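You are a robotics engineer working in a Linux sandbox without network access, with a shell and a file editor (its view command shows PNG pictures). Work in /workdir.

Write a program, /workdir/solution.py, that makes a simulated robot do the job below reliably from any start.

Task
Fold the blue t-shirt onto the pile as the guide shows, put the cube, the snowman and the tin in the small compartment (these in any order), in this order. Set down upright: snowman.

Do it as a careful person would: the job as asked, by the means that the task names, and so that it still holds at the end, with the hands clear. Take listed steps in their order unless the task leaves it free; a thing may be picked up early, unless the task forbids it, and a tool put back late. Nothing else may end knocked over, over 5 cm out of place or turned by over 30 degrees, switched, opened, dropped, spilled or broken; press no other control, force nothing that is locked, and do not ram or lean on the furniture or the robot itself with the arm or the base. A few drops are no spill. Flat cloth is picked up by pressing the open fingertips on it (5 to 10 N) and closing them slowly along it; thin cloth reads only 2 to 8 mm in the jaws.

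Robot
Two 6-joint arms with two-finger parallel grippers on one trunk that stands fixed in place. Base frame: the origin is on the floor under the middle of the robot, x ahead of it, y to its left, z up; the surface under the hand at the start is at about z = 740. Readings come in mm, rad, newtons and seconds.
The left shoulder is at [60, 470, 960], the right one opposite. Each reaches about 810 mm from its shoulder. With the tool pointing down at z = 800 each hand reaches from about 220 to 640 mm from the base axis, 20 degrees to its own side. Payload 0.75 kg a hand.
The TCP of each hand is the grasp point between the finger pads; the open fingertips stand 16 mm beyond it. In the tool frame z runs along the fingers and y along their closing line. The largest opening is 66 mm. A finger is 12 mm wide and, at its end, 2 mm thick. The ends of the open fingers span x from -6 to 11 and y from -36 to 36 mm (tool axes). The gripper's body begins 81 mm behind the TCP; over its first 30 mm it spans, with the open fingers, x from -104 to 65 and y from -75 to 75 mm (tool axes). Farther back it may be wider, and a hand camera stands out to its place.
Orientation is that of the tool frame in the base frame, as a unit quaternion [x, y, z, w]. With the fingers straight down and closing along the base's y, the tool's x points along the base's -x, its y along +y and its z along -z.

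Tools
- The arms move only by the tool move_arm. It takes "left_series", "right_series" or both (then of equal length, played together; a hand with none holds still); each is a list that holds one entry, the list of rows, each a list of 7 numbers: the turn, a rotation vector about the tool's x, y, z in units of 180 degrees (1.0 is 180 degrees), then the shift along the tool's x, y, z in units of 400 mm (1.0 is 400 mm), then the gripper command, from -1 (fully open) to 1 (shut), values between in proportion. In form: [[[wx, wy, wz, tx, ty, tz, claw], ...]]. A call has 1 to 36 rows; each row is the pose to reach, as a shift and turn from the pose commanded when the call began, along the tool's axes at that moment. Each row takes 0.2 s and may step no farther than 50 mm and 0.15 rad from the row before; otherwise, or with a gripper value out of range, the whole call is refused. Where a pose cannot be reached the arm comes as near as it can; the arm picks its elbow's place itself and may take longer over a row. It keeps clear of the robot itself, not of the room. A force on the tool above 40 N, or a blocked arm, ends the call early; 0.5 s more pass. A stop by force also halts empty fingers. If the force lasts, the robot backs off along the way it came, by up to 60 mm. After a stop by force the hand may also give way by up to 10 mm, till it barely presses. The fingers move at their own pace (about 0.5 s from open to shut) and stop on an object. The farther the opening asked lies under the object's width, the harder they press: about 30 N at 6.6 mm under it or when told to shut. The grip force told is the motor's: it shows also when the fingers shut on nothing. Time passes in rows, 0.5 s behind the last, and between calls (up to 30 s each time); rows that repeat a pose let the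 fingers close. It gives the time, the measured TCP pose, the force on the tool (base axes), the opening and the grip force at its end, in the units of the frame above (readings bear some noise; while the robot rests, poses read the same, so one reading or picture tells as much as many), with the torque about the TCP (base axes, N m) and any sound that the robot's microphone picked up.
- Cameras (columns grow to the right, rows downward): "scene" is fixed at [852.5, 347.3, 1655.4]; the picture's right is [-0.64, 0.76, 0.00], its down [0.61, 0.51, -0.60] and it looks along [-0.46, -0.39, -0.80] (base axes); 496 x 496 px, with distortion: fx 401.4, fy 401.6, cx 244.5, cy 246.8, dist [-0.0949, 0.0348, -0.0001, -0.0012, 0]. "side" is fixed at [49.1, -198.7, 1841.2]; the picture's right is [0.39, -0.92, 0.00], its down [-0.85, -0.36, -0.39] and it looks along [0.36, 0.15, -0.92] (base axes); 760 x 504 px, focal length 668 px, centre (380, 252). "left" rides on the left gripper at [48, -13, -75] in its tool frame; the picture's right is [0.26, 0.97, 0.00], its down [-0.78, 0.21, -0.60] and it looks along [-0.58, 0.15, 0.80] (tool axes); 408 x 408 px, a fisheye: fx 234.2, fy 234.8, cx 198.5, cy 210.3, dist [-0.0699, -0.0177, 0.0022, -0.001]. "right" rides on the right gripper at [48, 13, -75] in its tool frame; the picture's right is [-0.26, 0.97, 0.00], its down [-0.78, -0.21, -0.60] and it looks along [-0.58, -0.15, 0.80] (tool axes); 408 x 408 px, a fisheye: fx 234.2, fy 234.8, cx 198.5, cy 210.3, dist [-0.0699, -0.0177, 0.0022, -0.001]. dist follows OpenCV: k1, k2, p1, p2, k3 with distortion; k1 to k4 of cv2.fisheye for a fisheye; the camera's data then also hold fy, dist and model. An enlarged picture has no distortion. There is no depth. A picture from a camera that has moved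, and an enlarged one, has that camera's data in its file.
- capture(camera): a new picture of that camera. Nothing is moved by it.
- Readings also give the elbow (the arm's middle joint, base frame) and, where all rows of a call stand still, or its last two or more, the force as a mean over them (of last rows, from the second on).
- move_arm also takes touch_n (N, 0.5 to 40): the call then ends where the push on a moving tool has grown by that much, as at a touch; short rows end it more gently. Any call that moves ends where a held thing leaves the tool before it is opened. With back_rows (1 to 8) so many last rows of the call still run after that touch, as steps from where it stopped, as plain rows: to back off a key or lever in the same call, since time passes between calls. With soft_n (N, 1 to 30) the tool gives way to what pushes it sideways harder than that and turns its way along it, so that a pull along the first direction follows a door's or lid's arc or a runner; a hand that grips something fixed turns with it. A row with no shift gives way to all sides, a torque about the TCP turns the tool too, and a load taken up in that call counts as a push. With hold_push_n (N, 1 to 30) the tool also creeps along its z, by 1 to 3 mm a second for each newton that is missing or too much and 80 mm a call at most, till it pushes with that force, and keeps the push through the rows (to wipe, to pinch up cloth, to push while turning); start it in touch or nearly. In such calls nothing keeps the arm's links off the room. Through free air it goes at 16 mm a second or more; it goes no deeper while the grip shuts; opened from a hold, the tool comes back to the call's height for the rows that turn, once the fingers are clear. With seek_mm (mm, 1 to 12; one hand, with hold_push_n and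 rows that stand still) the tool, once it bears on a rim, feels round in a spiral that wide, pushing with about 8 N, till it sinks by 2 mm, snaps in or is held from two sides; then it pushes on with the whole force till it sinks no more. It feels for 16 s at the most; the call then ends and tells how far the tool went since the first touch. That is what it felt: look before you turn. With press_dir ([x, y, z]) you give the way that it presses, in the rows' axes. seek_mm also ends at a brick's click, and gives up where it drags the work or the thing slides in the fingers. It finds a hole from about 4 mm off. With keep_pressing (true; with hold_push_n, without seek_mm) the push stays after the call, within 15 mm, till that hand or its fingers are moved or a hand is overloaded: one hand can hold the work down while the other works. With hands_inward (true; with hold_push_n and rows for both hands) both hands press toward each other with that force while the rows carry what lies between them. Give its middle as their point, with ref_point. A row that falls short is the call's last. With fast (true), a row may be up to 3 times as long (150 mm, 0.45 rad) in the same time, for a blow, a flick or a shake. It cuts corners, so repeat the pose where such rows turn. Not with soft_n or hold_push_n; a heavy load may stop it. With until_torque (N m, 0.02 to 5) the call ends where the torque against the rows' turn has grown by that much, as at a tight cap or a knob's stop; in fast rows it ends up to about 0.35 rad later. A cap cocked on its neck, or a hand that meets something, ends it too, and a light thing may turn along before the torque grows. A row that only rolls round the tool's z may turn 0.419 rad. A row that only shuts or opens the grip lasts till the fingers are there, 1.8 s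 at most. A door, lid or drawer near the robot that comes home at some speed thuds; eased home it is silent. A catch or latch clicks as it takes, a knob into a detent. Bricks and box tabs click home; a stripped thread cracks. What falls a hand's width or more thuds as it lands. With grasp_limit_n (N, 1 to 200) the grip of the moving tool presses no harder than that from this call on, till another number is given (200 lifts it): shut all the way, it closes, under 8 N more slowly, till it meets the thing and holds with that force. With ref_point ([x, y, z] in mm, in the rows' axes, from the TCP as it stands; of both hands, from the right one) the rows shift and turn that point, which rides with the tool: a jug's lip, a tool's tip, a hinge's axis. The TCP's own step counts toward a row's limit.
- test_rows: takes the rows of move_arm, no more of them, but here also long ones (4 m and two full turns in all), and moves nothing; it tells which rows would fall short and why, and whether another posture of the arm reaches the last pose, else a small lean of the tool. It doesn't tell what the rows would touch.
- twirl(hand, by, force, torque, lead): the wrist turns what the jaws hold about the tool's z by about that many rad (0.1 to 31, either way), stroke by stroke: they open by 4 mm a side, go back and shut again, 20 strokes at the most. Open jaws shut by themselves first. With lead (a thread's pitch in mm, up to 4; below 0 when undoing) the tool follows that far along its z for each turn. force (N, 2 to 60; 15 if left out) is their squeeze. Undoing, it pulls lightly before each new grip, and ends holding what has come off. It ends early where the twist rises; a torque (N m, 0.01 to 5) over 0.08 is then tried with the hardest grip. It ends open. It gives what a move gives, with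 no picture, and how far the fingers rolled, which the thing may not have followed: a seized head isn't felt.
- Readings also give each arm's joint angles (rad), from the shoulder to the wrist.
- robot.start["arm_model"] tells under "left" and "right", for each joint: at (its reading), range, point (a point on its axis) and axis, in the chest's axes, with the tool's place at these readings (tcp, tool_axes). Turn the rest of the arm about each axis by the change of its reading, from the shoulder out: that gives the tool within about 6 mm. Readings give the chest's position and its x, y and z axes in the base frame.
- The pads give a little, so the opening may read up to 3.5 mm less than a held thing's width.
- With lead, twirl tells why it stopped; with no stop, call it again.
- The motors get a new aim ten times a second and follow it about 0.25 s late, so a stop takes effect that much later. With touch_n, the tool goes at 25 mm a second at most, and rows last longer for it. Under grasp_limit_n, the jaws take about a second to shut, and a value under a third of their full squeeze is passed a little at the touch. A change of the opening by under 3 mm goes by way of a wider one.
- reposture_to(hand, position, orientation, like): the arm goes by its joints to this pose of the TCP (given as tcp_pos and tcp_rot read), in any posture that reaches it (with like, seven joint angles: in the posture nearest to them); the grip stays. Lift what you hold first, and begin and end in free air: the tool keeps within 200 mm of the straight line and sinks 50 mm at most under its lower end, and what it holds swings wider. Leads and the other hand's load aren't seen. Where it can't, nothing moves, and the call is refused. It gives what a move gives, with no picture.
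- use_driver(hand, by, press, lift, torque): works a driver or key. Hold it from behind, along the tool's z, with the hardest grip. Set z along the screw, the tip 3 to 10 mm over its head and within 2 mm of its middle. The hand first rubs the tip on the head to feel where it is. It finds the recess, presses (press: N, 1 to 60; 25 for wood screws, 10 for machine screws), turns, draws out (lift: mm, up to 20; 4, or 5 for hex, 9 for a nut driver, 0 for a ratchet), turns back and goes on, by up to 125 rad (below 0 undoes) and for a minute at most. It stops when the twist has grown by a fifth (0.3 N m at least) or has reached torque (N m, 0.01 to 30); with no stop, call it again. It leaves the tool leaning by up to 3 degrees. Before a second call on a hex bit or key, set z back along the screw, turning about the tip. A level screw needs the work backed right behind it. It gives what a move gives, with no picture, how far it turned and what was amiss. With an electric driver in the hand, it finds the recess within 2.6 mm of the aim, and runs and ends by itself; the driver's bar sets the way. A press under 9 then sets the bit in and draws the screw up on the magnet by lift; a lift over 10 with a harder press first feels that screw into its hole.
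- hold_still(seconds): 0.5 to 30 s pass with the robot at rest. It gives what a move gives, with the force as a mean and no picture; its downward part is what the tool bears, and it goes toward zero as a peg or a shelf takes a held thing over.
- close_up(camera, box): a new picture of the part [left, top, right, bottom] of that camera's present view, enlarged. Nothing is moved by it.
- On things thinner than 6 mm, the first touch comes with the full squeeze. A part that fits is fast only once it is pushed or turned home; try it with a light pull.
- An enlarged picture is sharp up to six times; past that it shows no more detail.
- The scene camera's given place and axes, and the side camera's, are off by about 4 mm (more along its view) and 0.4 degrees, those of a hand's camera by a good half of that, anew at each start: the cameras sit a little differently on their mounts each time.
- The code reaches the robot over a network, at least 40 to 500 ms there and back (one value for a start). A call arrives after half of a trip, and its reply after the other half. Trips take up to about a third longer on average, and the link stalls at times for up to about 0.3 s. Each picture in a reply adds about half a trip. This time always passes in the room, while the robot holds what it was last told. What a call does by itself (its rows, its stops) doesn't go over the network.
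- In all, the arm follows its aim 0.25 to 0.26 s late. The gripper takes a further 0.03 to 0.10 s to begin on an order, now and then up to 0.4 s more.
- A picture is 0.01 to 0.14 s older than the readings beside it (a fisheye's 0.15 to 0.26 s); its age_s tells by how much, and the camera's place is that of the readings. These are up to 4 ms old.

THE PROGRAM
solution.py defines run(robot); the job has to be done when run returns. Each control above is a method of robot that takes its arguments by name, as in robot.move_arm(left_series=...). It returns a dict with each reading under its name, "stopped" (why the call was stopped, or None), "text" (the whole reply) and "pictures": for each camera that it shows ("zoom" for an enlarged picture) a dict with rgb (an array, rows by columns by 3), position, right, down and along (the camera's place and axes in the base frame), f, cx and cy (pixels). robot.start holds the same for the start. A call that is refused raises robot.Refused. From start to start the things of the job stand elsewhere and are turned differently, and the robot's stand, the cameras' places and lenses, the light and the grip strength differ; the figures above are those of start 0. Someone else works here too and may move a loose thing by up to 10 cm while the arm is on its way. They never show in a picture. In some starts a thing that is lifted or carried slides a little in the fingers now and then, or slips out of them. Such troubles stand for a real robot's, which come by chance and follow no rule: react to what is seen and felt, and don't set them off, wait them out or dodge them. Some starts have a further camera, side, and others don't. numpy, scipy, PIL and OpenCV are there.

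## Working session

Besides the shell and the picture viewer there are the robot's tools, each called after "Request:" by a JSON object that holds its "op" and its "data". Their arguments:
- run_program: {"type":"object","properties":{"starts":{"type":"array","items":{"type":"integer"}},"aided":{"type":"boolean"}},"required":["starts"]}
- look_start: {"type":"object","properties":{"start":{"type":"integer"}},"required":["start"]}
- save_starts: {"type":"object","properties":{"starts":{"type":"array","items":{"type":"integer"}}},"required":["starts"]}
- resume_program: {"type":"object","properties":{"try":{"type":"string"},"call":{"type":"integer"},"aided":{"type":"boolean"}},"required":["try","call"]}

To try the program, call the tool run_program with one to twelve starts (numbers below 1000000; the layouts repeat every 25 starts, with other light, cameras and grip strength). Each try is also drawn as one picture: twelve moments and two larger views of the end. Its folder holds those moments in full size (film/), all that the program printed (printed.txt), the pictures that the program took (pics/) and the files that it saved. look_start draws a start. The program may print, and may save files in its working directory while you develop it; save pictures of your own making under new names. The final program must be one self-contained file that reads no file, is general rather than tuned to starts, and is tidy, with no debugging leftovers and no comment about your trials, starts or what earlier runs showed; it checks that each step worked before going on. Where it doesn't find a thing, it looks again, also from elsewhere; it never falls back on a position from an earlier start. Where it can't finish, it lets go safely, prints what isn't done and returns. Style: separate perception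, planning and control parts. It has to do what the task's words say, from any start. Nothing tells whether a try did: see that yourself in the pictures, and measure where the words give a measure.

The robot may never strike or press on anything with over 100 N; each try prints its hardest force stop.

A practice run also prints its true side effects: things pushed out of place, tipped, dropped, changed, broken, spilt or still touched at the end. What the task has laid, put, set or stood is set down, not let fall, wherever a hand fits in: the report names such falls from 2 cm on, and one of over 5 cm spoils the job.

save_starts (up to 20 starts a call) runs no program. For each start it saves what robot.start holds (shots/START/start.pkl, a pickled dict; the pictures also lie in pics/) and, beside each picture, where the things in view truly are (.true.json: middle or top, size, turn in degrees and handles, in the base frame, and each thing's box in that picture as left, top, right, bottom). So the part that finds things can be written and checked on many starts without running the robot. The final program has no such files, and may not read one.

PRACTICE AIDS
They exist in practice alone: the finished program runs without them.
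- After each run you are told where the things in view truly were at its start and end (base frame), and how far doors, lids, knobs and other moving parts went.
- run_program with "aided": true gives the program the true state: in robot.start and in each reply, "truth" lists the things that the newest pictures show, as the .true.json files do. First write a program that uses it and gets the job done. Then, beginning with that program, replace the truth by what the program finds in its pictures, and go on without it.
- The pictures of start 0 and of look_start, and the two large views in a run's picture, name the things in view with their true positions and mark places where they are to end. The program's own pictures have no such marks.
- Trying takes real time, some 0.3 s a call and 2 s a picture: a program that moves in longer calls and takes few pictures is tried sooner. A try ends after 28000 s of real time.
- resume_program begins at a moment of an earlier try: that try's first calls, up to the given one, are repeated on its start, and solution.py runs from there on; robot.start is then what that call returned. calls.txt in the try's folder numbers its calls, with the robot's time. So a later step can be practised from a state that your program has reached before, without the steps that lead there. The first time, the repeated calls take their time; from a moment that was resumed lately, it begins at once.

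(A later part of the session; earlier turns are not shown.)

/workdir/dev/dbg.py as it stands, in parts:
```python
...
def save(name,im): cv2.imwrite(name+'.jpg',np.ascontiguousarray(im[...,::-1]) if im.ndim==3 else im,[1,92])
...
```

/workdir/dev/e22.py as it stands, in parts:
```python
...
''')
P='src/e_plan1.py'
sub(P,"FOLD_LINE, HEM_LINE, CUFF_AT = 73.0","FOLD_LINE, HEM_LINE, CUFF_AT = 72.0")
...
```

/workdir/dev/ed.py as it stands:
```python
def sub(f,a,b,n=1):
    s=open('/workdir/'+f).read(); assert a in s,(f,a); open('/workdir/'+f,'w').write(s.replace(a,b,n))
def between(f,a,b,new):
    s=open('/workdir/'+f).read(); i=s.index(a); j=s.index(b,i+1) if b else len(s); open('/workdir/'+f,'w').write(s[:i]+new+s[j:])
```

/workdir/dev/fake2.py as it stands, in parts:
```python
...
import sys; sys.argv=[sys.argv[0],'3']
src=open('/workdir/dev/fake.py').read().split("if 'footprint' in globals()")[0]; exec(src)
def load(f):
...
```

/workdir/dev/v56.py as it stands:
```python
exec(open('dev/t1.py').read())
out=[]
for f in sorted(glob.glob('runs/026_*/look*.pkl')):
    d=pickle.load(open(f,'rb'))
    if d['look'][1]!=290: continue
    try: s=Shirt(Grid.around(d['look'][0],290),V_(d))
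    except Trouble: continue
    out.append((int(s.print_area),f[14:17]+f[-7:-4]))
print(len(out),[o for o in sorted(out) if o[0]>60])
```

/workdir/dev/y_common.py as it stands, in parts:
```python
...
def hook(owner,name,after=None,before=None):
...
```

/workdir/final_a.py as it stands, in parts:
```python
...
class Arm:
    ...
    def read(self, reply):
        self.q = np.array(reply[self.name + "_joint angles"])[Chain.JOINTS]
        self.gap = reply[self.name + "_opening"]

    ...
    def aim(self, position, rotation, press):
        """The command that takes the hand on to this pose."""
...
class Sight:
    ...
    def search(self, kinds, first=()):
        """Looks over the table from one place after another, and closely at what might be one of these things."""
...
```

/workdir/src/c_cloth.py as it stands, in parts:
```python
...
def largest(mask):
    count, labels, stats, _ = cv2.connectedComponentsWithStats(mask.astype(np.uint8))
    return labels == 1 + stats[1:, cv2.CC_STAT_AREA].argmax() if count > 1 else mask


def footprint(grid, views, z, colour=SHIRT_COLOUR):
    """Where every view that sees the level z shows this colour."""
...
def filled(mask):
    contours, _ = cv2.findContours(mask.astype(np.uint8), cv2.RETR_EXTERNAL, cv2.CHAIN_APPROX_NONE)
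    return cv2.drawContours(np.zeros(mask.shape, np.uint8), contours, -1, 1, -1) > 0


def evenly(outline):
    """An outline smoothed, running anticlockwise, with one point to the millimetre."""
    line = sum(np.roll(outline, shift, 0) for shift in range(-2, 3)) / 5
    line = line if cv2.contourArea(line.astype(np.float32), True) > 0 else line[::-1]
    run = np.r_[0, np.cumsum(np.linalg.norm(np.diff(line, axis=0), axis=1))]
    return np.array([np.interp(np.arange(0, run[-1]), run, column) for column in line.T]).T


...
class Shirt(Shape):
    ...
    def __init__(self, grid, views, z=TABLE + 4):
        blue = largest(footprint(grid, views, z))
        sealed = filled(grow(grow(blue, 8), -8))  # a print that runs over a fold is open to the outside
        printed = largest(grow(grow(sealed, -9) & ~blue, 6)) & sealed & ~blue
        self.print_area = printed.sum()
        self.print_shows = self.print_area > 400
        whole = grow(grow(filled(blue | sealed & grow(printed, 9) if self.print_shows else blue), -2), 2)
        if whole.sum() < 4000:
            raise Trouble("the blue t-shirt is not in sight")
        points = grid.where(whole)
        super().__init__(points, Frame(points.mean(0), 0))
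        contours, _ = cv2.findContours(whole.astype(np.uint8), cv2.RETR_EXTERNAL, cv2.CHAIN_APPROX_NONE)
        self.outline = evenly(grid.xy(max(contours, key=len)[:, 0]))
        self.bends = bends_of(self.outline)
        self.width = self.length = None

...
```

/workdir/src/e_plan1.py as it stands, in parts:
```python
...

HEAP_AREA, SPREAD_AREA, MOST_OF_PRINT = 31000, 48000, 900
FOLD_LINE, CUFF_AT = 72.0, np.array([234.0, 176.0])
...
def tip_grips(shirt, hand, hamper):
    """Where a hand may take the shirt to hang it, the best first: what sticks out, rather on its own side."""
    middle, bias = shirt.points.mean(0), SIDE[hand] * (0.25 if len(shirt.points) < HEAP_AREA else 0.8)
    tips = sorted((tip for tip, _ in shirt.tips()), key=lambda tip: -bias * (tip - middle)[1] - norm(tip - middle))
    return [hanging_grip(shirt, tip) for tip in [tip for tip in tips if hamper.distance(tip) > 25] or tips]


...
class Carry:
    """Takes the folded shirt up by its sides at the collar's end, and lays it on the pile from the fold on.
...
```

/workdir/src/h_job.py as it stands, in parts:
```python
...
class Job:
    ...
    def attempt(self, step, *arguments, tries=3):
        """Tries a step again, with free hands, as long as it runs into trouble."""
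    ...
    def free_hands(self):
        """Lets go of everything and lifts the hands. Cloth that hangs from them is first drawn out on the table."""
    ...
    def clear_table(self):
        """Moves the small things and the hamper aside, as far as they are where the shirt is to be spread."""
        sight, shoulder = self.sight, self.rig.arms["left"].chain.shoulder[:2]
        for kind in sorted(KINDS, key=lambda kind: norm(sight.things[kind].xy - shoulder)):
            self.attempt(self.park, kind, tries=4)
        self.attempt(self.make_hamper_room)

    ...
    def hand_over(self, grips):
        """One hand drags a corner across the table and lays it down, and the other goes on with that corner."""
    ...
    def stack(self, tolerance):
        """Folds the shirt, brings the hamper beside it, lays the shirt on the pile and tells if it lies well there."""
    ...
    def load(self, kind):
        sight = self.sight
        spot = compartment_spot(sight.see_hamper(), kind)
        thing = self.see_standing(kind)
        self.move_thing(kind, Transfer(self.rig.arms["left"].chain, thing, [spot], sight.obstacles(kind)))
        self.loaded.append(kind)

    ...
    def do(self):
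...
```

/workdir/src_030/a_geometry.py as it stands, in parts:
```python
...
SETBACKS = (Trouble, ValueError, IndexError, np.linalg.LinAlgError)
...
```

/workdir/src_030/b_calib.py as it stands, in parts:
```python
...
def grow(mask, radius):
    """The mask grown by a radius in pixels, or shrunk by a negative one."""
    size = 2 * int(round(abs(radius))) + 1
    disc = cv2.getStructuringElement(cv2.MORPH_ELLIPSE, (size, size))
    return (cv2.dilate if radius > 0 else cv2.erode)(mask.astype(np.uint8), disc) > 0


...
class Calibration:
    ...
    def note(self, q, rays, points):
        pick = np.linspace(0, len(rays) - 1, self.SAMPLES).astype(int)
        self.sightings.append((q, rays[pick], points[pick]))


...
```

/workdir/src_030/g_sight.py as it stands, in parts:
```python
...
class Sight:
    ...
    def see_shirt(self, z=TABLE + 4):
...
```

View /tmp/seq.png

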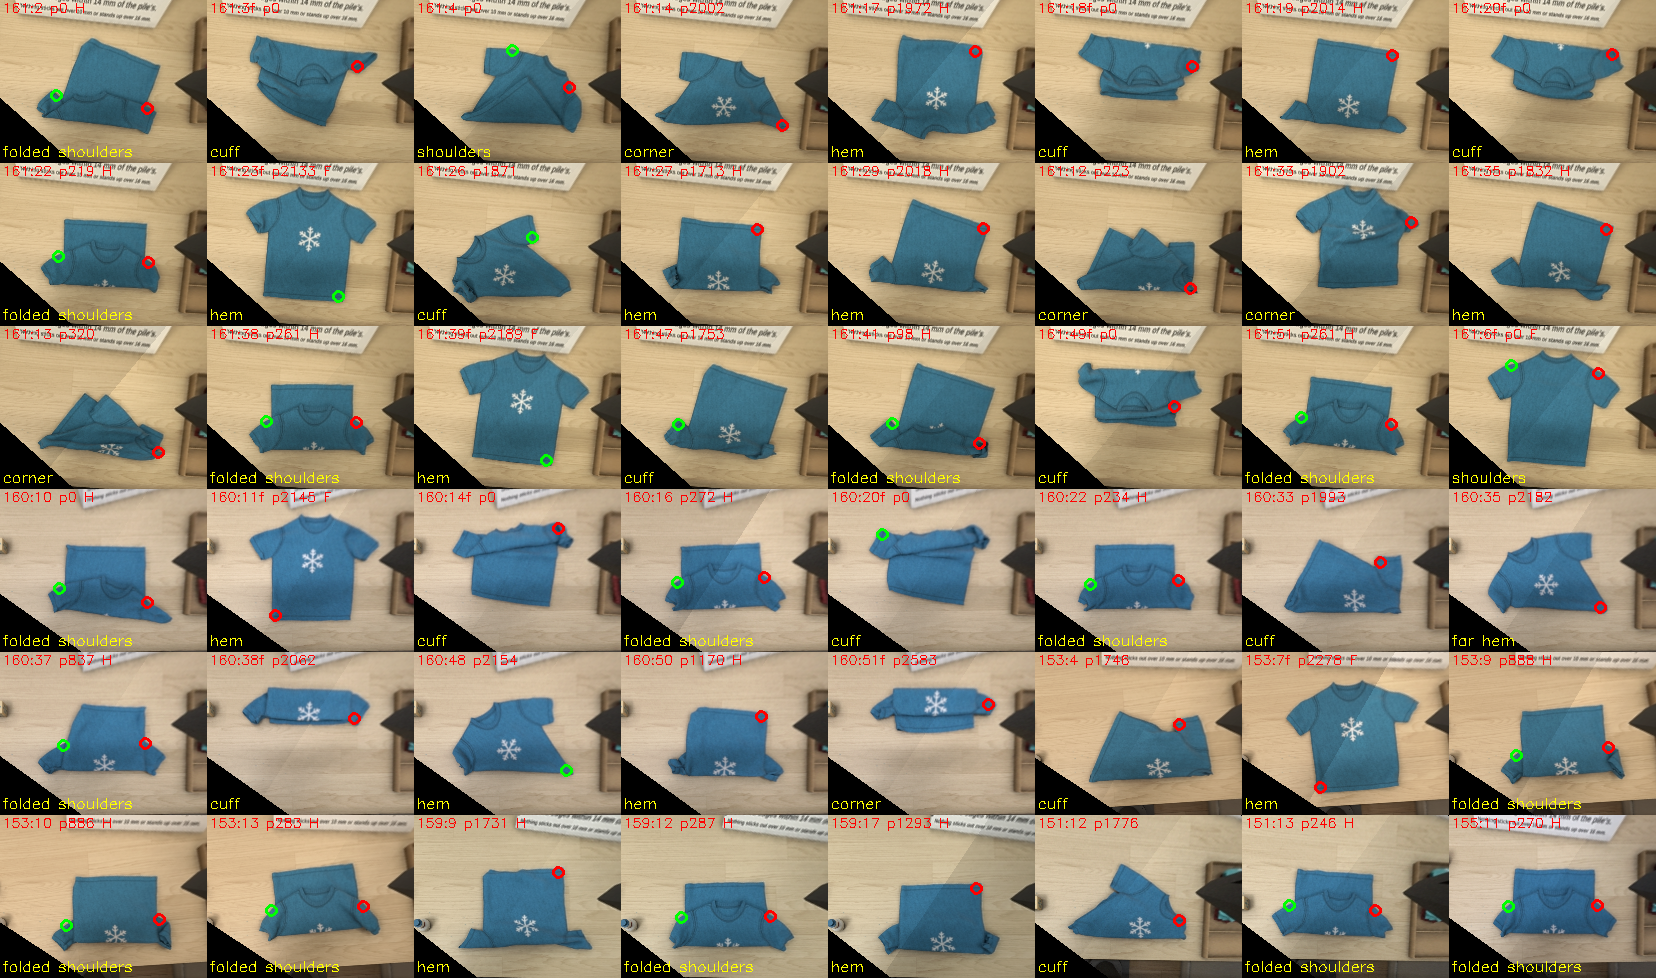

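```bash
cd /workdir && cat > /tmp/e3.py <<'E'
import sys; sys.path.insert(0,'/workdir/dev')
from ed import *
between('src/c_cloth.py','        sealed = filled(grow(grow(blue, 8)','        if whole.sum() < 4000','''        printed = print_on(largest(footprint(grid, views[:1], z)))
        self.print_area = (printed & ~blue).sum()
        self.print_shows = self.print_area > 400
        whole = grow(grow(filled(blue | printed & self.print_shows), -2), 2)
''')
sub('src/c_cloth.py','''def evenly(''','''def print_on(cloth):
    """The largest patch within a mask of cloth that is of another colour. It may run over a fold at the outline."""
    sealed = filled(grow(grow(cloth, 8), -8))
    return grow(largest(grow(grow(sealed, -9) & ~cloth, 6)), 6) & sealed


def evenly(''')
sub('src/e_plan1.py','31000, 48000, 900','31000, 48000, 650')
E
python /tmp/e3.py; timeout 250 python dev/v56.py
cat > dev/z_hem.py <<'E'
import json
def body(job):
    X=json.load(open('/workdir/dev/exp.json')); S['job']=job; n=job.rig.number; S['cap']=X['cap']; S['most_tops']=60; S['most']=20
    if n in X['shallow']: Carry.PAST_HEM=17.
    if n in X['wrong']:
        job.attempt(job.survey,tries=2); job.clear_table(); s=job.sight.see_shirt()
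        try: job.hand_over({'right':tip_grips(s,'right',job.sight.hamper)[0]})
        except SETBACKS: job.free_hands()
        job.survey=lambda: None; job.clear_table=lambda: None
    def again():
        job.stack(16); job.stack(16)
    job.fill=again
    job.do()
hook(Job,'way_to_spread',before=lambda job,s,h,f,t: note('print',s.print_area,'halved',h,'flat',f))
hook(G,'draw_out',lambda r,rig,o,*a: note('draw_out',list(o),a))
E
echo '{"cap":2150,"shallow":[151,156,161],"wrong":[150,152,153,154,157,158]}' > dev/exp.json
./build.sh dev/y_common.py dev/z_smooth.py dev/z_hem.py; python -c "import solution"; grep -n "rounds_left" src/*.py
```

```text
127 [(414, '141041'), (566, '141043'), (1267, '145043'), (1933, '131033'), (2022, '136048'), (2091, '136038'), (2131, '131030'), (2313, '134028'), (2352, '126043'), (2394, '126046'), (2501, '136045'), (2600, '141032'), (2613, '136036'), (2653, '136031'), (3264, '146030'), (3287, '146033'), (3325, '134031'), (3327, '141055'), (3369, '143031'), (3391, '130033'), (3399, '141052'), (3403, '127031'), (3430, '143034'), (3450, '127034'), (3466, '130030'), (3546, '141029'), (3564, '128030'), (3648, '128033'), (3948, '145046')]
2743 solution.py
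```

Request:
{"op": "run_program", "data": {"starts": [150,151,152,153,154,155,156,157,158,159,160,161], "aided": true}}

```text
start 150: the program ran to its end; ended at 611 s after 331 calls; force stops 0; side effects: gt box was pushed out of place; picture: runs/031_start150/film.png
truly, at the start (base frame, mm): blue baby t-shirt middle [438.0, 39.0, 760.0], its own corners (two of the hem, then the upper outer ends) [[389.0, 40.0, 741.0], [419.0, 50.0, 742.0], [369.0, 41.0, 743.0], [488.0, 2.0, 741.0]], the middle of its top edge [416.0, 105.0, 742.0], 28% lying open; cube middle [342.0, 300.0, 758.0], turned 49.0 degrees; small compartment top [565.0, -412.0, 744.0], turned -108.0 degrees; snowman middle [516.0, 292.0, 771.0], turned -76.0 degrees; tin middle [523.0, 126.0, 752.0], turned 71.0 degrees; folded teal baby t-shirt middle [409.0, -367.0, 774.0], turned -106.0 degrees; folded red baby t-shirt middle [417.0, -374.0, 754.0], turned -109.0 degrees; brown gift hamper middle [456.0, -377.0, 752.0], turned -108.0 degrees; folding guide middle [718.0, 18.0, 873.0], turned -76.0 degrees
truly, at the end (base frame, mm): blue baby t-shirt middle [433.0, -226.0, 800.0], its own corners (two of the hem, then the upper outer ends) [[361.0, -285.0, 799.0], [373.0, -174.0, 797.0], [413.0, -246.0, 797.0], [423.0, -222.0, 789.0]], the middle of its top edge [354.0, -220.0, 787.0], 28% lying open; cube middle [342.0, 300.0, 758.0], turned 49.0 degrees; small compartment top [263.0, -232.0, 744.0], turned 90.0 degrees; snowman middle [511.0, 394.0, 771.0], turned -72.0 degrees; tin middle [386.0, 395.0, 752.0], turned 72.0 degrees; folded teal baby t-shirt middle [425.0, -226.0, 774.0], turned 91.0 degrees; folded red baby t-shirt middle [417.0, -230.0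, 754.0], turned 88.0 degrees; brown gift hamper middle [377.0, -232.0, 752.0], turned 90.0 degrees; folding guide middle [723.0, 19.0, 873.0], turned -77.0 degrees

start 151: the program ran to its end; ended at 702 s after 344 calls; force stops 0; side effects: gt box was pushed out of place; picture: runs/031_start151/film.png
truly, at the start (base frame, mm): blue baby t-shirt middle [435.0, -105.0, 760.0], its own corners (two of the hem, then the upper outer ends) [[400.0, -70.0, 741.0], [429.0, -84.0, 742.0], [386.0, -56.0, 743.0], [447.0, -166.0, 741.0]], the middle of its top edge [464.0, -41.0, 742.0], 29% lying open; cube middle [404.0, 295.0, 758.0], turned 91.0 degrees; small compartment top [601.0, -447.0, 744.0], turned -116.0 degrees; snowman middle [294.0, 238.0, 771.0], turned -119.0 degrees; tin middle [444.0, 97.0, 752.0], turned 144.0 degrees; folded teal baby t-shirt middle [453.0, -381.0, 774.0], turned -114.0 degrees; folded red baby t-shirt middle [461.0, -384.0, 754.0], turned -117.0 degrees; brown gift hamper middle [499.0, -397.0, 752.0], turned -116.0 degrees
truly, at the end (base frame, mm): blue baby t-shirt middle [443.0, 9.0, 762.0], its own corners (two of the hem, then the upper outer ends) [[511.0, 70.0, 742.0], [467.0, 100.0, 742.0], [415.0, -38.0, 776.0], [419.0, -39.0, 765.0]], the middle of its top edge [360.0, -92.0, 755.0], 27% lying open; cube middle [404.0, 295.0, 758.0], turned 91.0 degrees; small compartment top [302.0, -378.0, 744.0], turned 90.0 degrees; snowman middle [325.0, 395.0, 771.0], turned -90.0 degrees; tin middle [535.0, 395.0, 752.0], turned 179.0 degrees; folded teal baby t-shirt middle [464.0, -372.0, 774.0], turned 90.0 degrees; folded red baby t-shirt middle [457.0, -376.0, 754.0], turned 88.0 degrees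; brown gift hamper middle [416.0, -378.0, 752.0], turned 90.0 degrees

start 152: the program ran to its end; ended at 521 s after 310 calls; force stops 0; side effects: gt tee is still touched; picture: runs/031_start152/film.png
truly, at the start (base frame, mm): blue baby t-shirt middle [510.0, -116.0, 760.0], its own corners (two of the hem, then the upper outer ends) [[462.0, -107.0, 741.0], [494.0, -102.0, 742.0], [442.0, -103.0, 743.0], [554.0, -160.0, 741.0]], the middle of its top edge [499.0, -47.0, 742.0], 28% lying open; cube middle [433.0, 159.0, 758.0], turned 166.0 degrees; small compartment top [606.0, -390.0, 744.0], turned -88.0 degrees; snowman middle [462.0, 319.0, 771.0], turned 121.0 degrees; tin middle [561.0, 71.0, 752.0], turned 70.0 degrees
truly, at the end (base frame, mm): blue baby t-shirt middle [416.0, -202.0, 824.0], its own corners (two of the hem, then the upper outer ends) [[390.0, -42.0, 746.0], [361.0, -255.0, 766.0], [443.0, -224.0, 943.0], [404.0, -125.0, 741.0]], the middle of its top edge [471.0, -219.0, 835.0], 20% lying open; cube middle [387.0, 395.0, 758.0], turned 167.0 degrees; small compartment top [606.0, -390.0, 744.0], turned -88.0 degrees; snowman middle [462.0, 319.0, 771.0], turned 121.0 degrees; tin middle [569.0, 393.0, 752.0], turned 106.0 degrees; folded teal baby t-shirt middle [444.0, -402.0, 774.0], turned -86.0 degrees; folded red baby t-shirt middle [453.0, -396.0, 754.0], turned -89.0 degrees; brown gift hamper middle [492.0, -395.0, 752.0], turned -88.0 degrees; folding guide middle [834.0, -25.0, 873.0], turned -99.0 degrees

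start 153: the program ran to its end; ended at 567 s after 305 calls; force stops 0; side effects: gt tee is still touched; picture: runs/031_start153/film.png
truly, at the start (base frame, mm): blue baby t-shirt middle [404.0, -33.0, 760.0], its own corners (two of the hem, then the upper outer ends) [[361.0, -9.0, 741.0], [392.0, -14.0, 742.0], [343.0, 1.0, 743.0], [432.0, -88.0, 741.0]], the middle of its top edge [414.0, 36.0, 742.0], 28% lying open; cube middle [402.0, 265.0, 758.0], turned 93.0 degrees; small compartment top [555.0, -360.0, 744.0], turned -85.0 degrees; snowman middle [401.0, 355.0, 771.0], turned 91.0 degrees; tin middle [314.0, 231.0, 752.0], turned 147.0 degrees; folded teal baby t-shirt middle [394.0, -378.0, 774.0], turned -84.0 degrees; folded red baby t-shirt middle [403.0, -371.0, 754.0], turned -87.0 degrees
truly, at the end (base frame, mm): blue baby t-shirt middle [443.0, -154.0, 804.0], its own corners (two of the hem, then the upper outer ends) [[402.0, -138.0, 742.0], [400.0, 21.0, 752.0], [486.0, -69.0, 741.0], [437.0, -240.0, 925.0]], the middle of its top edge [429.0, -242.0, 812.0], 34% lying open; cube middle [512.0, 382.0, 758.0], turned 79.0 degrees; small compartment top [550.0, -393.0, 744.0], turned -85.0 degrees; snowman middle [401.0, 355.0, 771.0], turned 91.0 degrees; tin middle [334.0, 446.0, 752.0], turned -172.0 degrees; folded teal baby t-shirt middle [389.0, -411.0, 774.0], turned -84.0 degrees; folded red baby t-shirt middle [399.0, -404.0, 754.0], turned -87.0 degrees; brown gift hamper middle [436.0, -402.0, 752.0], turned -85.0 degrees; folding guide middle [758.0, -106.0, 873.0], turned -98.0 degrees

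start 154: the program ran to its end; ended at 541 s after 296 calls; force stops 0; side effects: gt tee is still touched; picture: runs/031_start154/film.png
truly, at the start (base frame, mm): blue baby t-shirt middle [531.0, -68.0, 760.0], its own corners (two of the hem, then the upper outer ends) [[494.0, -35.0, 741.0], [524.0, -48.0, 742.0], [480.0, -22.0, 743.0], [545.0, -129.0, 741.0]], the middle of its top edge [557.0, -4.0, 742.0], 28% lying open; cube middle [463.0, 177.0, 758.0], turned -109.0 degrees; small compartment top [596.0, -361.0, 744.0], turned -82.0 degrees; snowman middle [352.0, 106.0, 771.0], turned -91.0 degrees; tin middle [580.0, 320.0, 752.0], turned -5.0 degrees; folded teal baby t-shirt middle [436.0, -388.0, 774.0], turned -81.0 degrees; folded red baby t-shirt middle [445.0, -378.0, 754.0], turned -83.0 degrees
truly, at the end (base frame, mm): blue baby t-shirt middle [429.0, -132.0, 793.0], its own corners (two of the hem, then the upper outer ends) [[471.0, -154.0, 753.0], [462.0, -239.0, 950.0], [506.0, -131.0, 749.0], [385.0, 42.0, 746.0]], the middle of its top edge [453.0, -55.0, 742.0], 33% lying open; cube middle [505.0, 399.0, 758.0], turned -99.0 degrees; small compartment top [596.0, -361.0, 744.0], turned -82.0 degrees; snowman middle [385.0, 398.0, 771.0], turned -60.0 degrees; tin middle [580.0, 320.0, 752.0], turned -5.0 degrees; folded teal baby t-shirt middle [436.0, -388.0, 774.0], turned -81.0 degrees; folded red baby t-shirt middle [445.0, -378.0, 754.0], turned -83.0 degrees; brown gift hamper middle [483.0, -377.0, 752.0], turned -82.0 degrees; folding guide middle [826.0, -200.0, 873.0], turned -75.0 degrees

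start 155: the program ran to its end; ended at 621 s after 334 calls; force stops 0; side effects: gt box was pushed out of place; gt tee is still touched; picture: runs/031_start155/film.png
truly, at the start (base frame, mm): blue baby t-shirt middle [485.0, -51.0, 760.0], its own corners (two of the hem, then the upper outer ends) [[440.0, -30.0, 741.0], [472.0, -34.0, 742.0], [422.0, -22.0, 743.0], [516.0, -105.0, 741.0]], the middle of its top edge [491.0, 18.0, 742.0], 28% lying open; cube middle [298.0, 136.0, 758.0], turned 11.0 degrees; small compartment top [580.0, -380.0, 744.0], turned -80.0 degrees; snowman middle [566.0, 354.0, 771.0], turned 39.0 degrees; tin middle [531.0, 209.0, 752.0], turned -26.0 degrees
truly, at the end (base frame, mm): blue baby t-shirt middle [452.0, 138.0, 796.0], its own corners (two of the hem, then the upper outer ends) [[433.0, 259.0, 763.0], [437.0, 230.0, 950.0], [468.0, 125.0, 742.0], [560.0, 18.0, 748.0]], the middle of its top edge [375.0, 42.0, 742.0], 39% lying open; cube middle [331.0, 393.0, 758.0], turned 74.0 degrees; small compartment top [307.0, -380.0, 744.0], turned 91.0 degrees; snowman middle [566.0, 354.0, 771.0], turned 39.0 degrees; tin middle [454.0, 392.0, 752.0], turned -7.0 degrees; folding guide middle [739.0, 26.0, 873.0], turned -97.0 degrees; folded teal baby t-shirt middle [470.0, -370.0, 774.0], turned 92.0 degrees; folded red baby t-shirt middle [461.0, -375.0, 754.0], turned 90.0 degrees; brown gift hamper middle [421.0, -377.0, 752.0], turned 91.0 degrees

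start 156: the program ran to its end; ended at 592 s after 358 calls; force stops 0; side effects: gt box was pushed out of place; gt tee is still touched; picture: runs/031_start156/film.png
truly, at the start (base frame, mm): blue baby t-shirt middle [514.0, -40.0, 760.0], its own corners (two of the hem, then the upper outer ends) [[465.0, -35.0, 741.0], [496.0, -28.0, 742.0], [445.0, -32.0, 743.0], [560.0, -81.0, 741.0]], the middle of its top edge [498.0, 28.0, 742.0], 28% lying open; cube middle [564.0, 110.0, 758.0], turned 4.0 degrees; small compartment top [580.0, -464.0, 744.0], turned -86.0 degrees; snowman middle [416.0, 139.0, 771.0], turned -87.0 degrees; tin middle [500.0, 186.0, 752.0], turned -116.0 degrees; folded teal baby t-shirt middle [418.0, -481.0, 774.0], turned -85.0 degrees; folded red baby t-shirt middle [428.0, -474.0, 754.0], turned -87.0 degrees; brown gift hamper middle [466.0, -473.0, 752.0], turned -86.0 degrees
truly, at the end (base frame, mm): blue baby t-shirt middle [458.0, -178.0, 810.0], its own corners (two of the hem, then the upper outer ends) [[514.0, -38.0, 745.0], [507.0, -48.0, 769.0], [409.0, -228.0, 807.0], [433.0, -195.0, 741.0]], the middle of its top edge [414.0, -230.0, 923.0], 21% lying open; cube middle [601.0, 451.0, 758.0], turned -2.0 degrees; small compartment top [304.0, -380.0, 744.0], turned 89.0 degrees; snowman middle [390.0, 394.0, 771.0], turned -56.0 degrees; tin middle [515.0, 390.0, 752.0], turned -96.0 degrees; folded teal baby t-shirt middle [469.0, -377.0, 774.0], turned 90.0 degrees; folded red baby t-shirt middle [460.0, -379.0, 754.0], turned 88.0 degrees; brown gift hamper middle [418.0, -382.0, 752.0], turned 89.0 degrees; folding guide middle [826.0, -143.0, 873.0], turned -72.0 degrees

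start 157: the program ran to its end; ended at 548 s after 319 calls; force stops 0; side effects: gt tee is still touched; picture: runs/031_start157/film.png
truly, at the start (base frame, mm): blue baby t-shirt middle [577.0, -95.0, 760.0], its own corners (two of the hem, then the upper outer ends) [[539.0, -64.0, 741.0], [569.0, -75.0, 742.0], [524.0, -50.0, 743.0], [594.0, -155.0, 741.0]], the middle of its top edge [601.0, -30.0, 742.0], 28% lying open; cube middle [657.0, 213.0, 758.0], turned 25.0 degrees; small compartment top [617.0, -369.0, 744.0], turned -70.0 degrees; snowman middle [512.0, 175.0, 771.0], turned -138.0 degrees; tin middle [431.0, 134.0, 752.0], turned 32.0 degrees; folded teal baby t-shirt middle [467.0, -430.0, 774.0], turned -68.0 degrees; folded red baby t-shirt middle [473.0, -418.0, 754.0], turned -71.0 degrees
truly, at the end (base frame, mm): blue baby t-shirt middle [427.0, -159.0, 793.0], its own corners (two of the hem, then the upper outer ends) [[454.0, -217.0, 951.0], [414.0, -145.0, 772.0], [423.0, -104.0, 741.0], [390.0, -127.0, 760.0]], the middle of its top edge [401.0, -62.0, 773.0], 21% lying open; cube middle [603.0, 512.0, 758.0], turned 50.0 degrees; small compartment top [617.0, -369.0, 744.0], turned -70.0 degrees; snowman middle [541.0, 394.0, 771.0], turned -117.0 degrees; tin middle [418.0, 393.0, 752.0], turned 65.0 degrees; folded teal baby t-shirt middle [467.0, -430.0, 774.0], turned -68.0 degrees; folded red baby t-shirt middle [473.0, -418.0, 754.0], turned -71.0 degrees; brown gift hamper middle [510.0, -408.0, 752.0], turned -70.0 degrees; folding guide middle [848.0, -165.0, 873.0], turned -84.0 degrees

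start 158: the program ran to its end; ended at 552 s after 311 calls; force stops 0; side effects: none; picture: runs/031_start158/film.png
truly, at the start (base frame, mm): blue baby t-shirt middle [637.0, -142.0, 760.0], its own corners (two of the hem, then the upper outer ends) [[592.0, -122.0, 741.0], [623.0, -125.0, 742.0], [573.0, -114.0, 743.0], [669.0, -195.0, 741.0]], the middle of its top edge [641.0, -73.0, 742.0], 28% lying open; cube middle [547.0, 265.0, 758.0], turned 72.0 degrees; small compartment top [657.0, -464.0, 744.0], turned -86.0 degrees; snowman middle [501.0, 137.0, 771.0], turned -139.0 degrees; tin middle [619.0, 44.0, 752.0], turned 60.0 degrees
truly, at the end (base frame, mm): blue baby t-shirt middle [415.0, -9.0, 754.0], its own corners (two of the hem, then the upper outer ends) [[366.0, 184.0, 761.0], [517.0, 2.0, 757.0], [429.0, -166.0, 741.0], [525.0, -30.0, 745.0]], the middle of its top edge [400.0, -31.0, 784.0], 35% lying open; cube middle [540.0, 397.0, 758.0], turned 81.0 degrees; small compartment top [657.0, -464.0, 744.0], turned -86.0 degrees; snowman middle [416.0, 397.0, 771.0], turned -121.0 degrees; tin middle [599.0, 489.0, 752.0], turned 58.0 degrees

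start 159: the program ran to its end; ended at 614 s after 351 calls; force stops 0; side effects: gt box was pushed out of place; gt tee is still touched; picture: runs/031_start159/film.png
truly, at the start (base frame, mm): blue baby t-shirt middle [491.0, -120.0, 760.0], its own corners (two of the hem, then the upper outer ends) [[442.0, -114.0, 741.0], [473.0, -108.0, 742.0], [422.0, -110.0, 743.0], [536.0, -163.0, 741.0]], the middle of its top edge [476.0, -52.0, 742.0], 28% lying open; cube middle [445.0, 156.0, 758.0], turned -149.0 degrees; small compartment top [546.0, -454.0, 744.0], turned -88.0 degrees; snowman middle [395.0, 307.0, 771.0], turned 127.0 degrees; tin middle [602.0, 177.0, 752.0], turned -142.0 degrees; folded teal baby t-shirt middle [384.0, -465.0, 774.0], turned -87.0 degrees; folded red baby t-shirt middle [393.0, -460.0, 754.0], turned -89.0 degrees; brown gift hamper middle [432.0, -458.0, 752.0], turned -88.0 degrees
truly, at the end (base frame, mm): blue baby t-shirt middle [459.0, 217.0, 868.0], its own corners (two of the hem, then the upper outer ends) [[457.0, 212.0, 743.0], [419.0, 230.0, 839.0], [479.0, 210.0, 907.0], [511.0, 246.0, 741.0]], the middle of its top edge [456.0, 155.0, 824.0], 14% lying open; cube middle [512.0, 389.0, 758.0], turned -98.0 degrees; small compartment top [308.0, -378.0, 744.0], turned 91.0 degrees; snowman middle [395.0, 307.0, 771.0], turned 127.0 degrees; tin middle [598.0, 451.0, 752.0], turned -115.0 degrees; folded teal baby t-shirt middle [469.0, -368.0, 774.0], turned 91.0 degrees; folded red baby t-shirt middle [461.0, -372.0, 754.0], turned 89.0 degrees; brown gift hamper middle [422.0, -376.0, 752.0], turned 91.0 degrees; folding guide middle [786.0, -207.0, 873.0], turned -99.0 degrees

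start 160: the program ran to its end; ended at 646 s after 328 calls; force stops 0; side effects: gt box was pushed out of place; picture: runs/031_start160/film.png
truly, at the start (base frame, mm): blue baby t-shirt middle [427.0, -124.0, 760.0], its own corners (two of the hem, then the upper outer ends) [[386.0, -97.0, 741.0], [417.0, -105.0, 742.0], [370.0, -86.0, 743.0], [450.0, -182.0, 741.0]], the middle of its top edge [444.0, -57.0, 742.0], 28% lying open; cube middle [530.0, 238.0, 758.0], turned 173.0 degrees; small compartment top [573.0, -389.0, 744.0], turned -94.0 degrees; snowman middle [594.0, 25.0, 771.0], turned -3.0 degrees; tin middle [321.0, 318.0, 752.0], turned -135.0 degrees; folded teal baby t-shirt middle [411.0, -383.0, 774.0], turned -93.0 degrees; folded red baby t-shirt middle [419.0, -383.0, 754.0], turned -95.0 degrees; brown gift hamper middle [459.0, -381.0, 752.0], turned -94.0 degrees
truly, at the end (base frame, mm): blue baby t-shirt middle [445.0, 3.0, 764.0], its own corners (two of the hem, then the upper outer ends) [[506.0, 19.0, 741.0], [487.0, 101.0, 741.0], [441.0, -24.0, 778.0], [425.0, 41.0, 741.0]], the middle of its top edge [382.0, -90.0, 759.0], 26% lying open; cube middle [541.0, 392.0, 758.0], turned 170.0 degrees; small compartment top [305.0, -381.0, 744.0], turned 90.0 degrees; snowman middle [426.0, 394.0, 771.0], turned -15.0 degrees; tin middle [321.0, 318.0, 752.0], turned -135.0 degrees; folded teal baby t-shirt middle [466.0, -372.0, 774.0], turned 91.0 degrees; folded red baby t-shirt middle [458.0, -376.0, 754.0], turned 88.0 degrees; brown gift hamper middle [419.0, -381.0, 752.0], turned 90.0 degrees

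start 161: the program ran to its end; ended at 631 s after 395 calls; force stops 0; side effects: gt box was pushed out of place; gt tee is still touched; picture: runs/031_start161/film.png
truly, at the start (base frame, mm): blue baby t-shirt middle [391.0, -52.0, 760.0], its own corners (two of the hem, then the upper outer ends) [[342.0, -50.0, 741.0], [373.0, -41.0, 742.0], [322.0, -49.0, 743.0], [441.0, -90.0, 741.0]], the middle of its top edge [370.0, 14.0, 742.0], 28% lying open; cube middle [342.0, 268.0, 758.0], turned -87.0 degrees; small compartment top [624.0, -281.0, 744.0], turned -86.0 degrees; snowman middle [344.0, 182.0, 771.0], turned -175.0 degrees; tin middle [524.0, 141.0, 752.0], turned 18.0 degrees; folded teal baby t-shirt middle [462.0, -298.0, 774.0], turned -84.0 degrees; folded red baby t-shirt middle [472.0, -291.0, 754.0], turned -87.0 degrees; brown gift hamper middle [510.0, -289.0, 752.0], turned -86.0 degrees
truly, at the end (base frame, mm): blue baby t-shirt middle [441.0, -190.0, 810.0], its own corners (two of the hem, then the upper outer ends) [[515.0, -59.0, 754.0], [496.0, -79.0, 754.0], [416.0, -219.0, 827.0], [409.0, -206.0, 741.0]], the middle of its top edge [406.0, -248.0, 928.0], 26% lying open; cube middle [331.0, 391.0, 758.0], turned -107.0 degrees; small compartment top [298.0, -382.0, 744.0], turned 91.0 degrees; snowman middle [458.0, 387.0, 771.0], turned -149.0 degrees; tin middle [575.0, 385.0, 752.0], turned 39.0 degrees; folded teal baby t-shirt middle [460.0, -373.0, 774.0], turned 91.0 degrees; folded red baby t-shirt middle [453.0, -379.0, 754.0], turned 89.0 degrees; brown gift hamper middle [412.0, -381.0, 752.0], turned 91.0 degrees; folding guide middle [721.0, 68.0, 873.0], turned -90.0 degrees
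```

```bash
cd /workdir && cp final_a.py solution.py; for s in 151 155 156 159 160 161 150 152 153 154 157 158; do echo "== $s"; python - runs/031_start$s/log.txt <<'E'
import sys,re
L=open(sys.argv[1]).read().split('\n'); out=[]
for i,l in enumerate(L):
    if 'pinch' in l and re.search(r'lean(29|3\d)',l) and any(('packet' in x or 'draw_out' in x) for x in L[max(0,i-3):i]):
        out.append('GAPS '+' '.join(f'{h}{g}' for h,g in re.findall(r'\| ([rl]) aim.*?gap=([\d.]+)',l)))
    elif re.search(r'^pile\d|^way|^print|!!|^carry|30, 18',l): out.append(l.replace(' halved',' h').replace(' flat',' f').replace('False','0').replace('True','1')[:210])
print(' | '.join(out))
E
done; python dev/v50.py 031 150 152 153 154 157 158 151 155 156 159 160 161 >/dev/null; python - <<'E'
from PIL import Image
ims=[Image.open(f'/tmp/seq{s}.png') for s in (150,152,153,154,157,158)]
W=ims[0].size[0]; H=sum(i.size[1] for i in ims)
o=Image.new('RGB',(W,H)); y=0
for i in ims: o.paste(i,(0,y)); y+=i.size[1]
o.save('/tmp/seqs.png')
import glob
fs=sorted(glob.glob('runs/031_*/pile0.jpg')); o=Image.new('RGB',(1040,520))
for k,f in enumerate(fs): o.paste(Image.open(f).resize((260,260)),(260*(k%4),260*(k//4)))
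o.save('/tmp/piles.png'); print(fs)
E
```

```text
== 151
print 0 h 0 f 0 | way: corner r | print 0 h 0 f 0 | way: shoulders r l | carry hem [-71, 69] ends [-51, 54] reach [114, 177] open [48, 43] | GAPS r5.4 l6.2 | pile0 look 38 over [-3, 2, -5, 0] angle -2 fill 0.86 [] top 816.0 corners [[81, 68], [-71, 84], [-84, -79], [69, -82]] neck [77, -4] | !! see_hamper: RuntimeError('too many rounds')
== 155
print 0 h 0 f 0 | way: corner r | print 0 h 1 f 0 | way: folded shoulders r l | carry hem [-69, 79] ends [-46, 58] reach [119, 174] open [55, 40] | GAPS r8.8 l6.8 | pile0 look 30 over [-3, 4, -2, 2] angle -3 fill 0.86 [] top 815.0 corners [[78, 72], [-77, 82], [-85, -71], [77, -68]] neck [84, -5] | print 3265 h 0 f 0 | way: corner r | !! drag_out: Trouble('the blue t-shirt is not in sight') | print 2575 h 0 f 0 | way: corner l | !! drag_out: RuntimeError('too many rounds')
== 156
print 4 h 0 f 0 | way: corner r | print 0 h 1 f 0 | way: folded shoulders r l | carry hem [-74, 71] ends [-51, 56] reach [121, 179] open [49, 52] | GAPS r7.0 l5.9 | pile0 look 35 over [-4, 3, 5, 12] angle -4 fill 0.83 [] top 816.0 corners [[94, 77], [-56, 92], [-90, -58], [68, -70]] neck [88, 1] | print 2656 h 0 f 0 | way: corner r | !! drag_out: RuntimeError('too many rounds')
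== 159
print 0 h 0 f 0 | way: corner r | print 0 h 0 f 0 | way: shoulders r l | carry hem [-65, 66] ends [-40, 45] reach [118, 169] open [55, 47] | GAPS r7.2 l3.9 | draw_out ['left'] (30, 18) | GAPS l4.2 | pile0 look 32 over [-2, -3, -10, 1] angle -1 fill 0.86 [] top 820.0 corners [[65, 67], [-80, 85], [-84, -75], [69, -58]] neck [65, -10] | print 2860 h 0 f 0 | way: corner r | !! drag_out: Trouble('the blue t-shirt is not in sight') | print 2004 h 0 f 0 | way: corner l | !! drag_out: RuntimeError('too many rounds')
== 160
print 0 h 0 f 0 | way: corner r | print 0 h 0 f 0 | way: shoulders r l | print 0 h 0 f 0 | way: shoulders r l | carry hem [-80, 66] ends [-52, 45] reach [121, 171] open [49, 55] | GAPS r6.6 l6.8 | pile0 look 32 over [-4, -5, -7, 10] angle -3 fill 0.86 [] top 815.0 corners [[72, 83], [-80, 95], [-80, -68], [61, -67]] neck [74, 14] | !! see_hamper: RuntimeError('too many rounds')
== 161
!! pick_up: Trouble('the snowman is no longer in its place') | print 0 h 0 f 0 | way: corner r | print 0 h 0 f 0 | way: shoulders r l | print 0 h 0 f 0 | way: shoulders r l | carry hem [-72, 69] ends [-51, 54] reach [125, 177] open [50, 45] | GAPS r6.6 l5.1 | pile0 look 41 over [-7, 5, -1, -1] angle -4 fill 0.86 [] top 813.0 corners [[85, 60], [-70, 89], [-80, -79], [78, -75]] neck [82, -7] | print 3369 h 0 f 0 | way: corner r | !! drag_out: RuntimeError('too many rounds')
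== 150
print 516 h 0 f 0 | way: corner r | print 2740 h 0 f 0 | way: hem l | print 44 h 0 f 0 | way: shoulders r l | carry hem [-74, 69] ends [-45, 48] reach [120, 173] open [61, 59] | GAPS r8.2 l8.2 | !! see_hamper: RuntimeError('too many rounds')
== 152
print 2417 h 0 f 0 | way: hem l | print 0 h 1 f 0 | way: folded shoulders r l | print 0 h 0 f 0 | way: corner r | print 0 h 0 f 0 | way: cuff l | print 25 h 0 f 0 | way: sleeves l r | print 18 h 0 f 0 | way: cuff r | !! drag_out: RuntimeError('too many rounds')
== 153
print 0 h 0 f 0 | way: cuff r | print 3132 h 0 f 0 | way: cuff l | print 0 h 0 f 0 | way: shoulders r l | print 0 h 0 f 0 | way: shoulders r l | print 0 h 0 f 0 | way: corner r | !! drag_out: RuntimeError('too many rounds')
== 154
print 0 h 1 f 0 | way: folded shoulders r l | print 0 h 0 f 0 | way: cuff r | print 0 h 1 f 0 | way: folded shoulders r l | print 0 h 0 f 0 | way: cuff r | print 0 h 1 f 0 | way: hem r | !! drag_out: RuntimeError('too many rounds')
== 157
print 0 h 0 f 0 | way: cuff r | print 35 h 0 f 0 | way: cuff r | print 46 h 0 f 0 | way: corner l | print 0 h 1 f 0 | way: folded shoulders r l | print 2348 h 0 f 1 | way: hem r | !! drag_out: RuntimeError('too many rounds')
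== 158
print 425 h 0 f 0 | way: cuff r | !! drag_out: Trouble('the blue t-shirt is not in sight') | print 0 h 0 f 0 | way: corner l | print 0 h 0 f 0 | way: far cuff l | !! see_shirt: RuntimeError('too many rounds')
['runs/031_start151/pile0.jpg', 'runs/031_start155/pile0.jpg', 'runs/031_start156/pile0.jpg', 'runs/031_start159/pile0.jpg', 'runs/031_start160/pile0.jpg', 'runs/031_start161/pile0.jpg']
```

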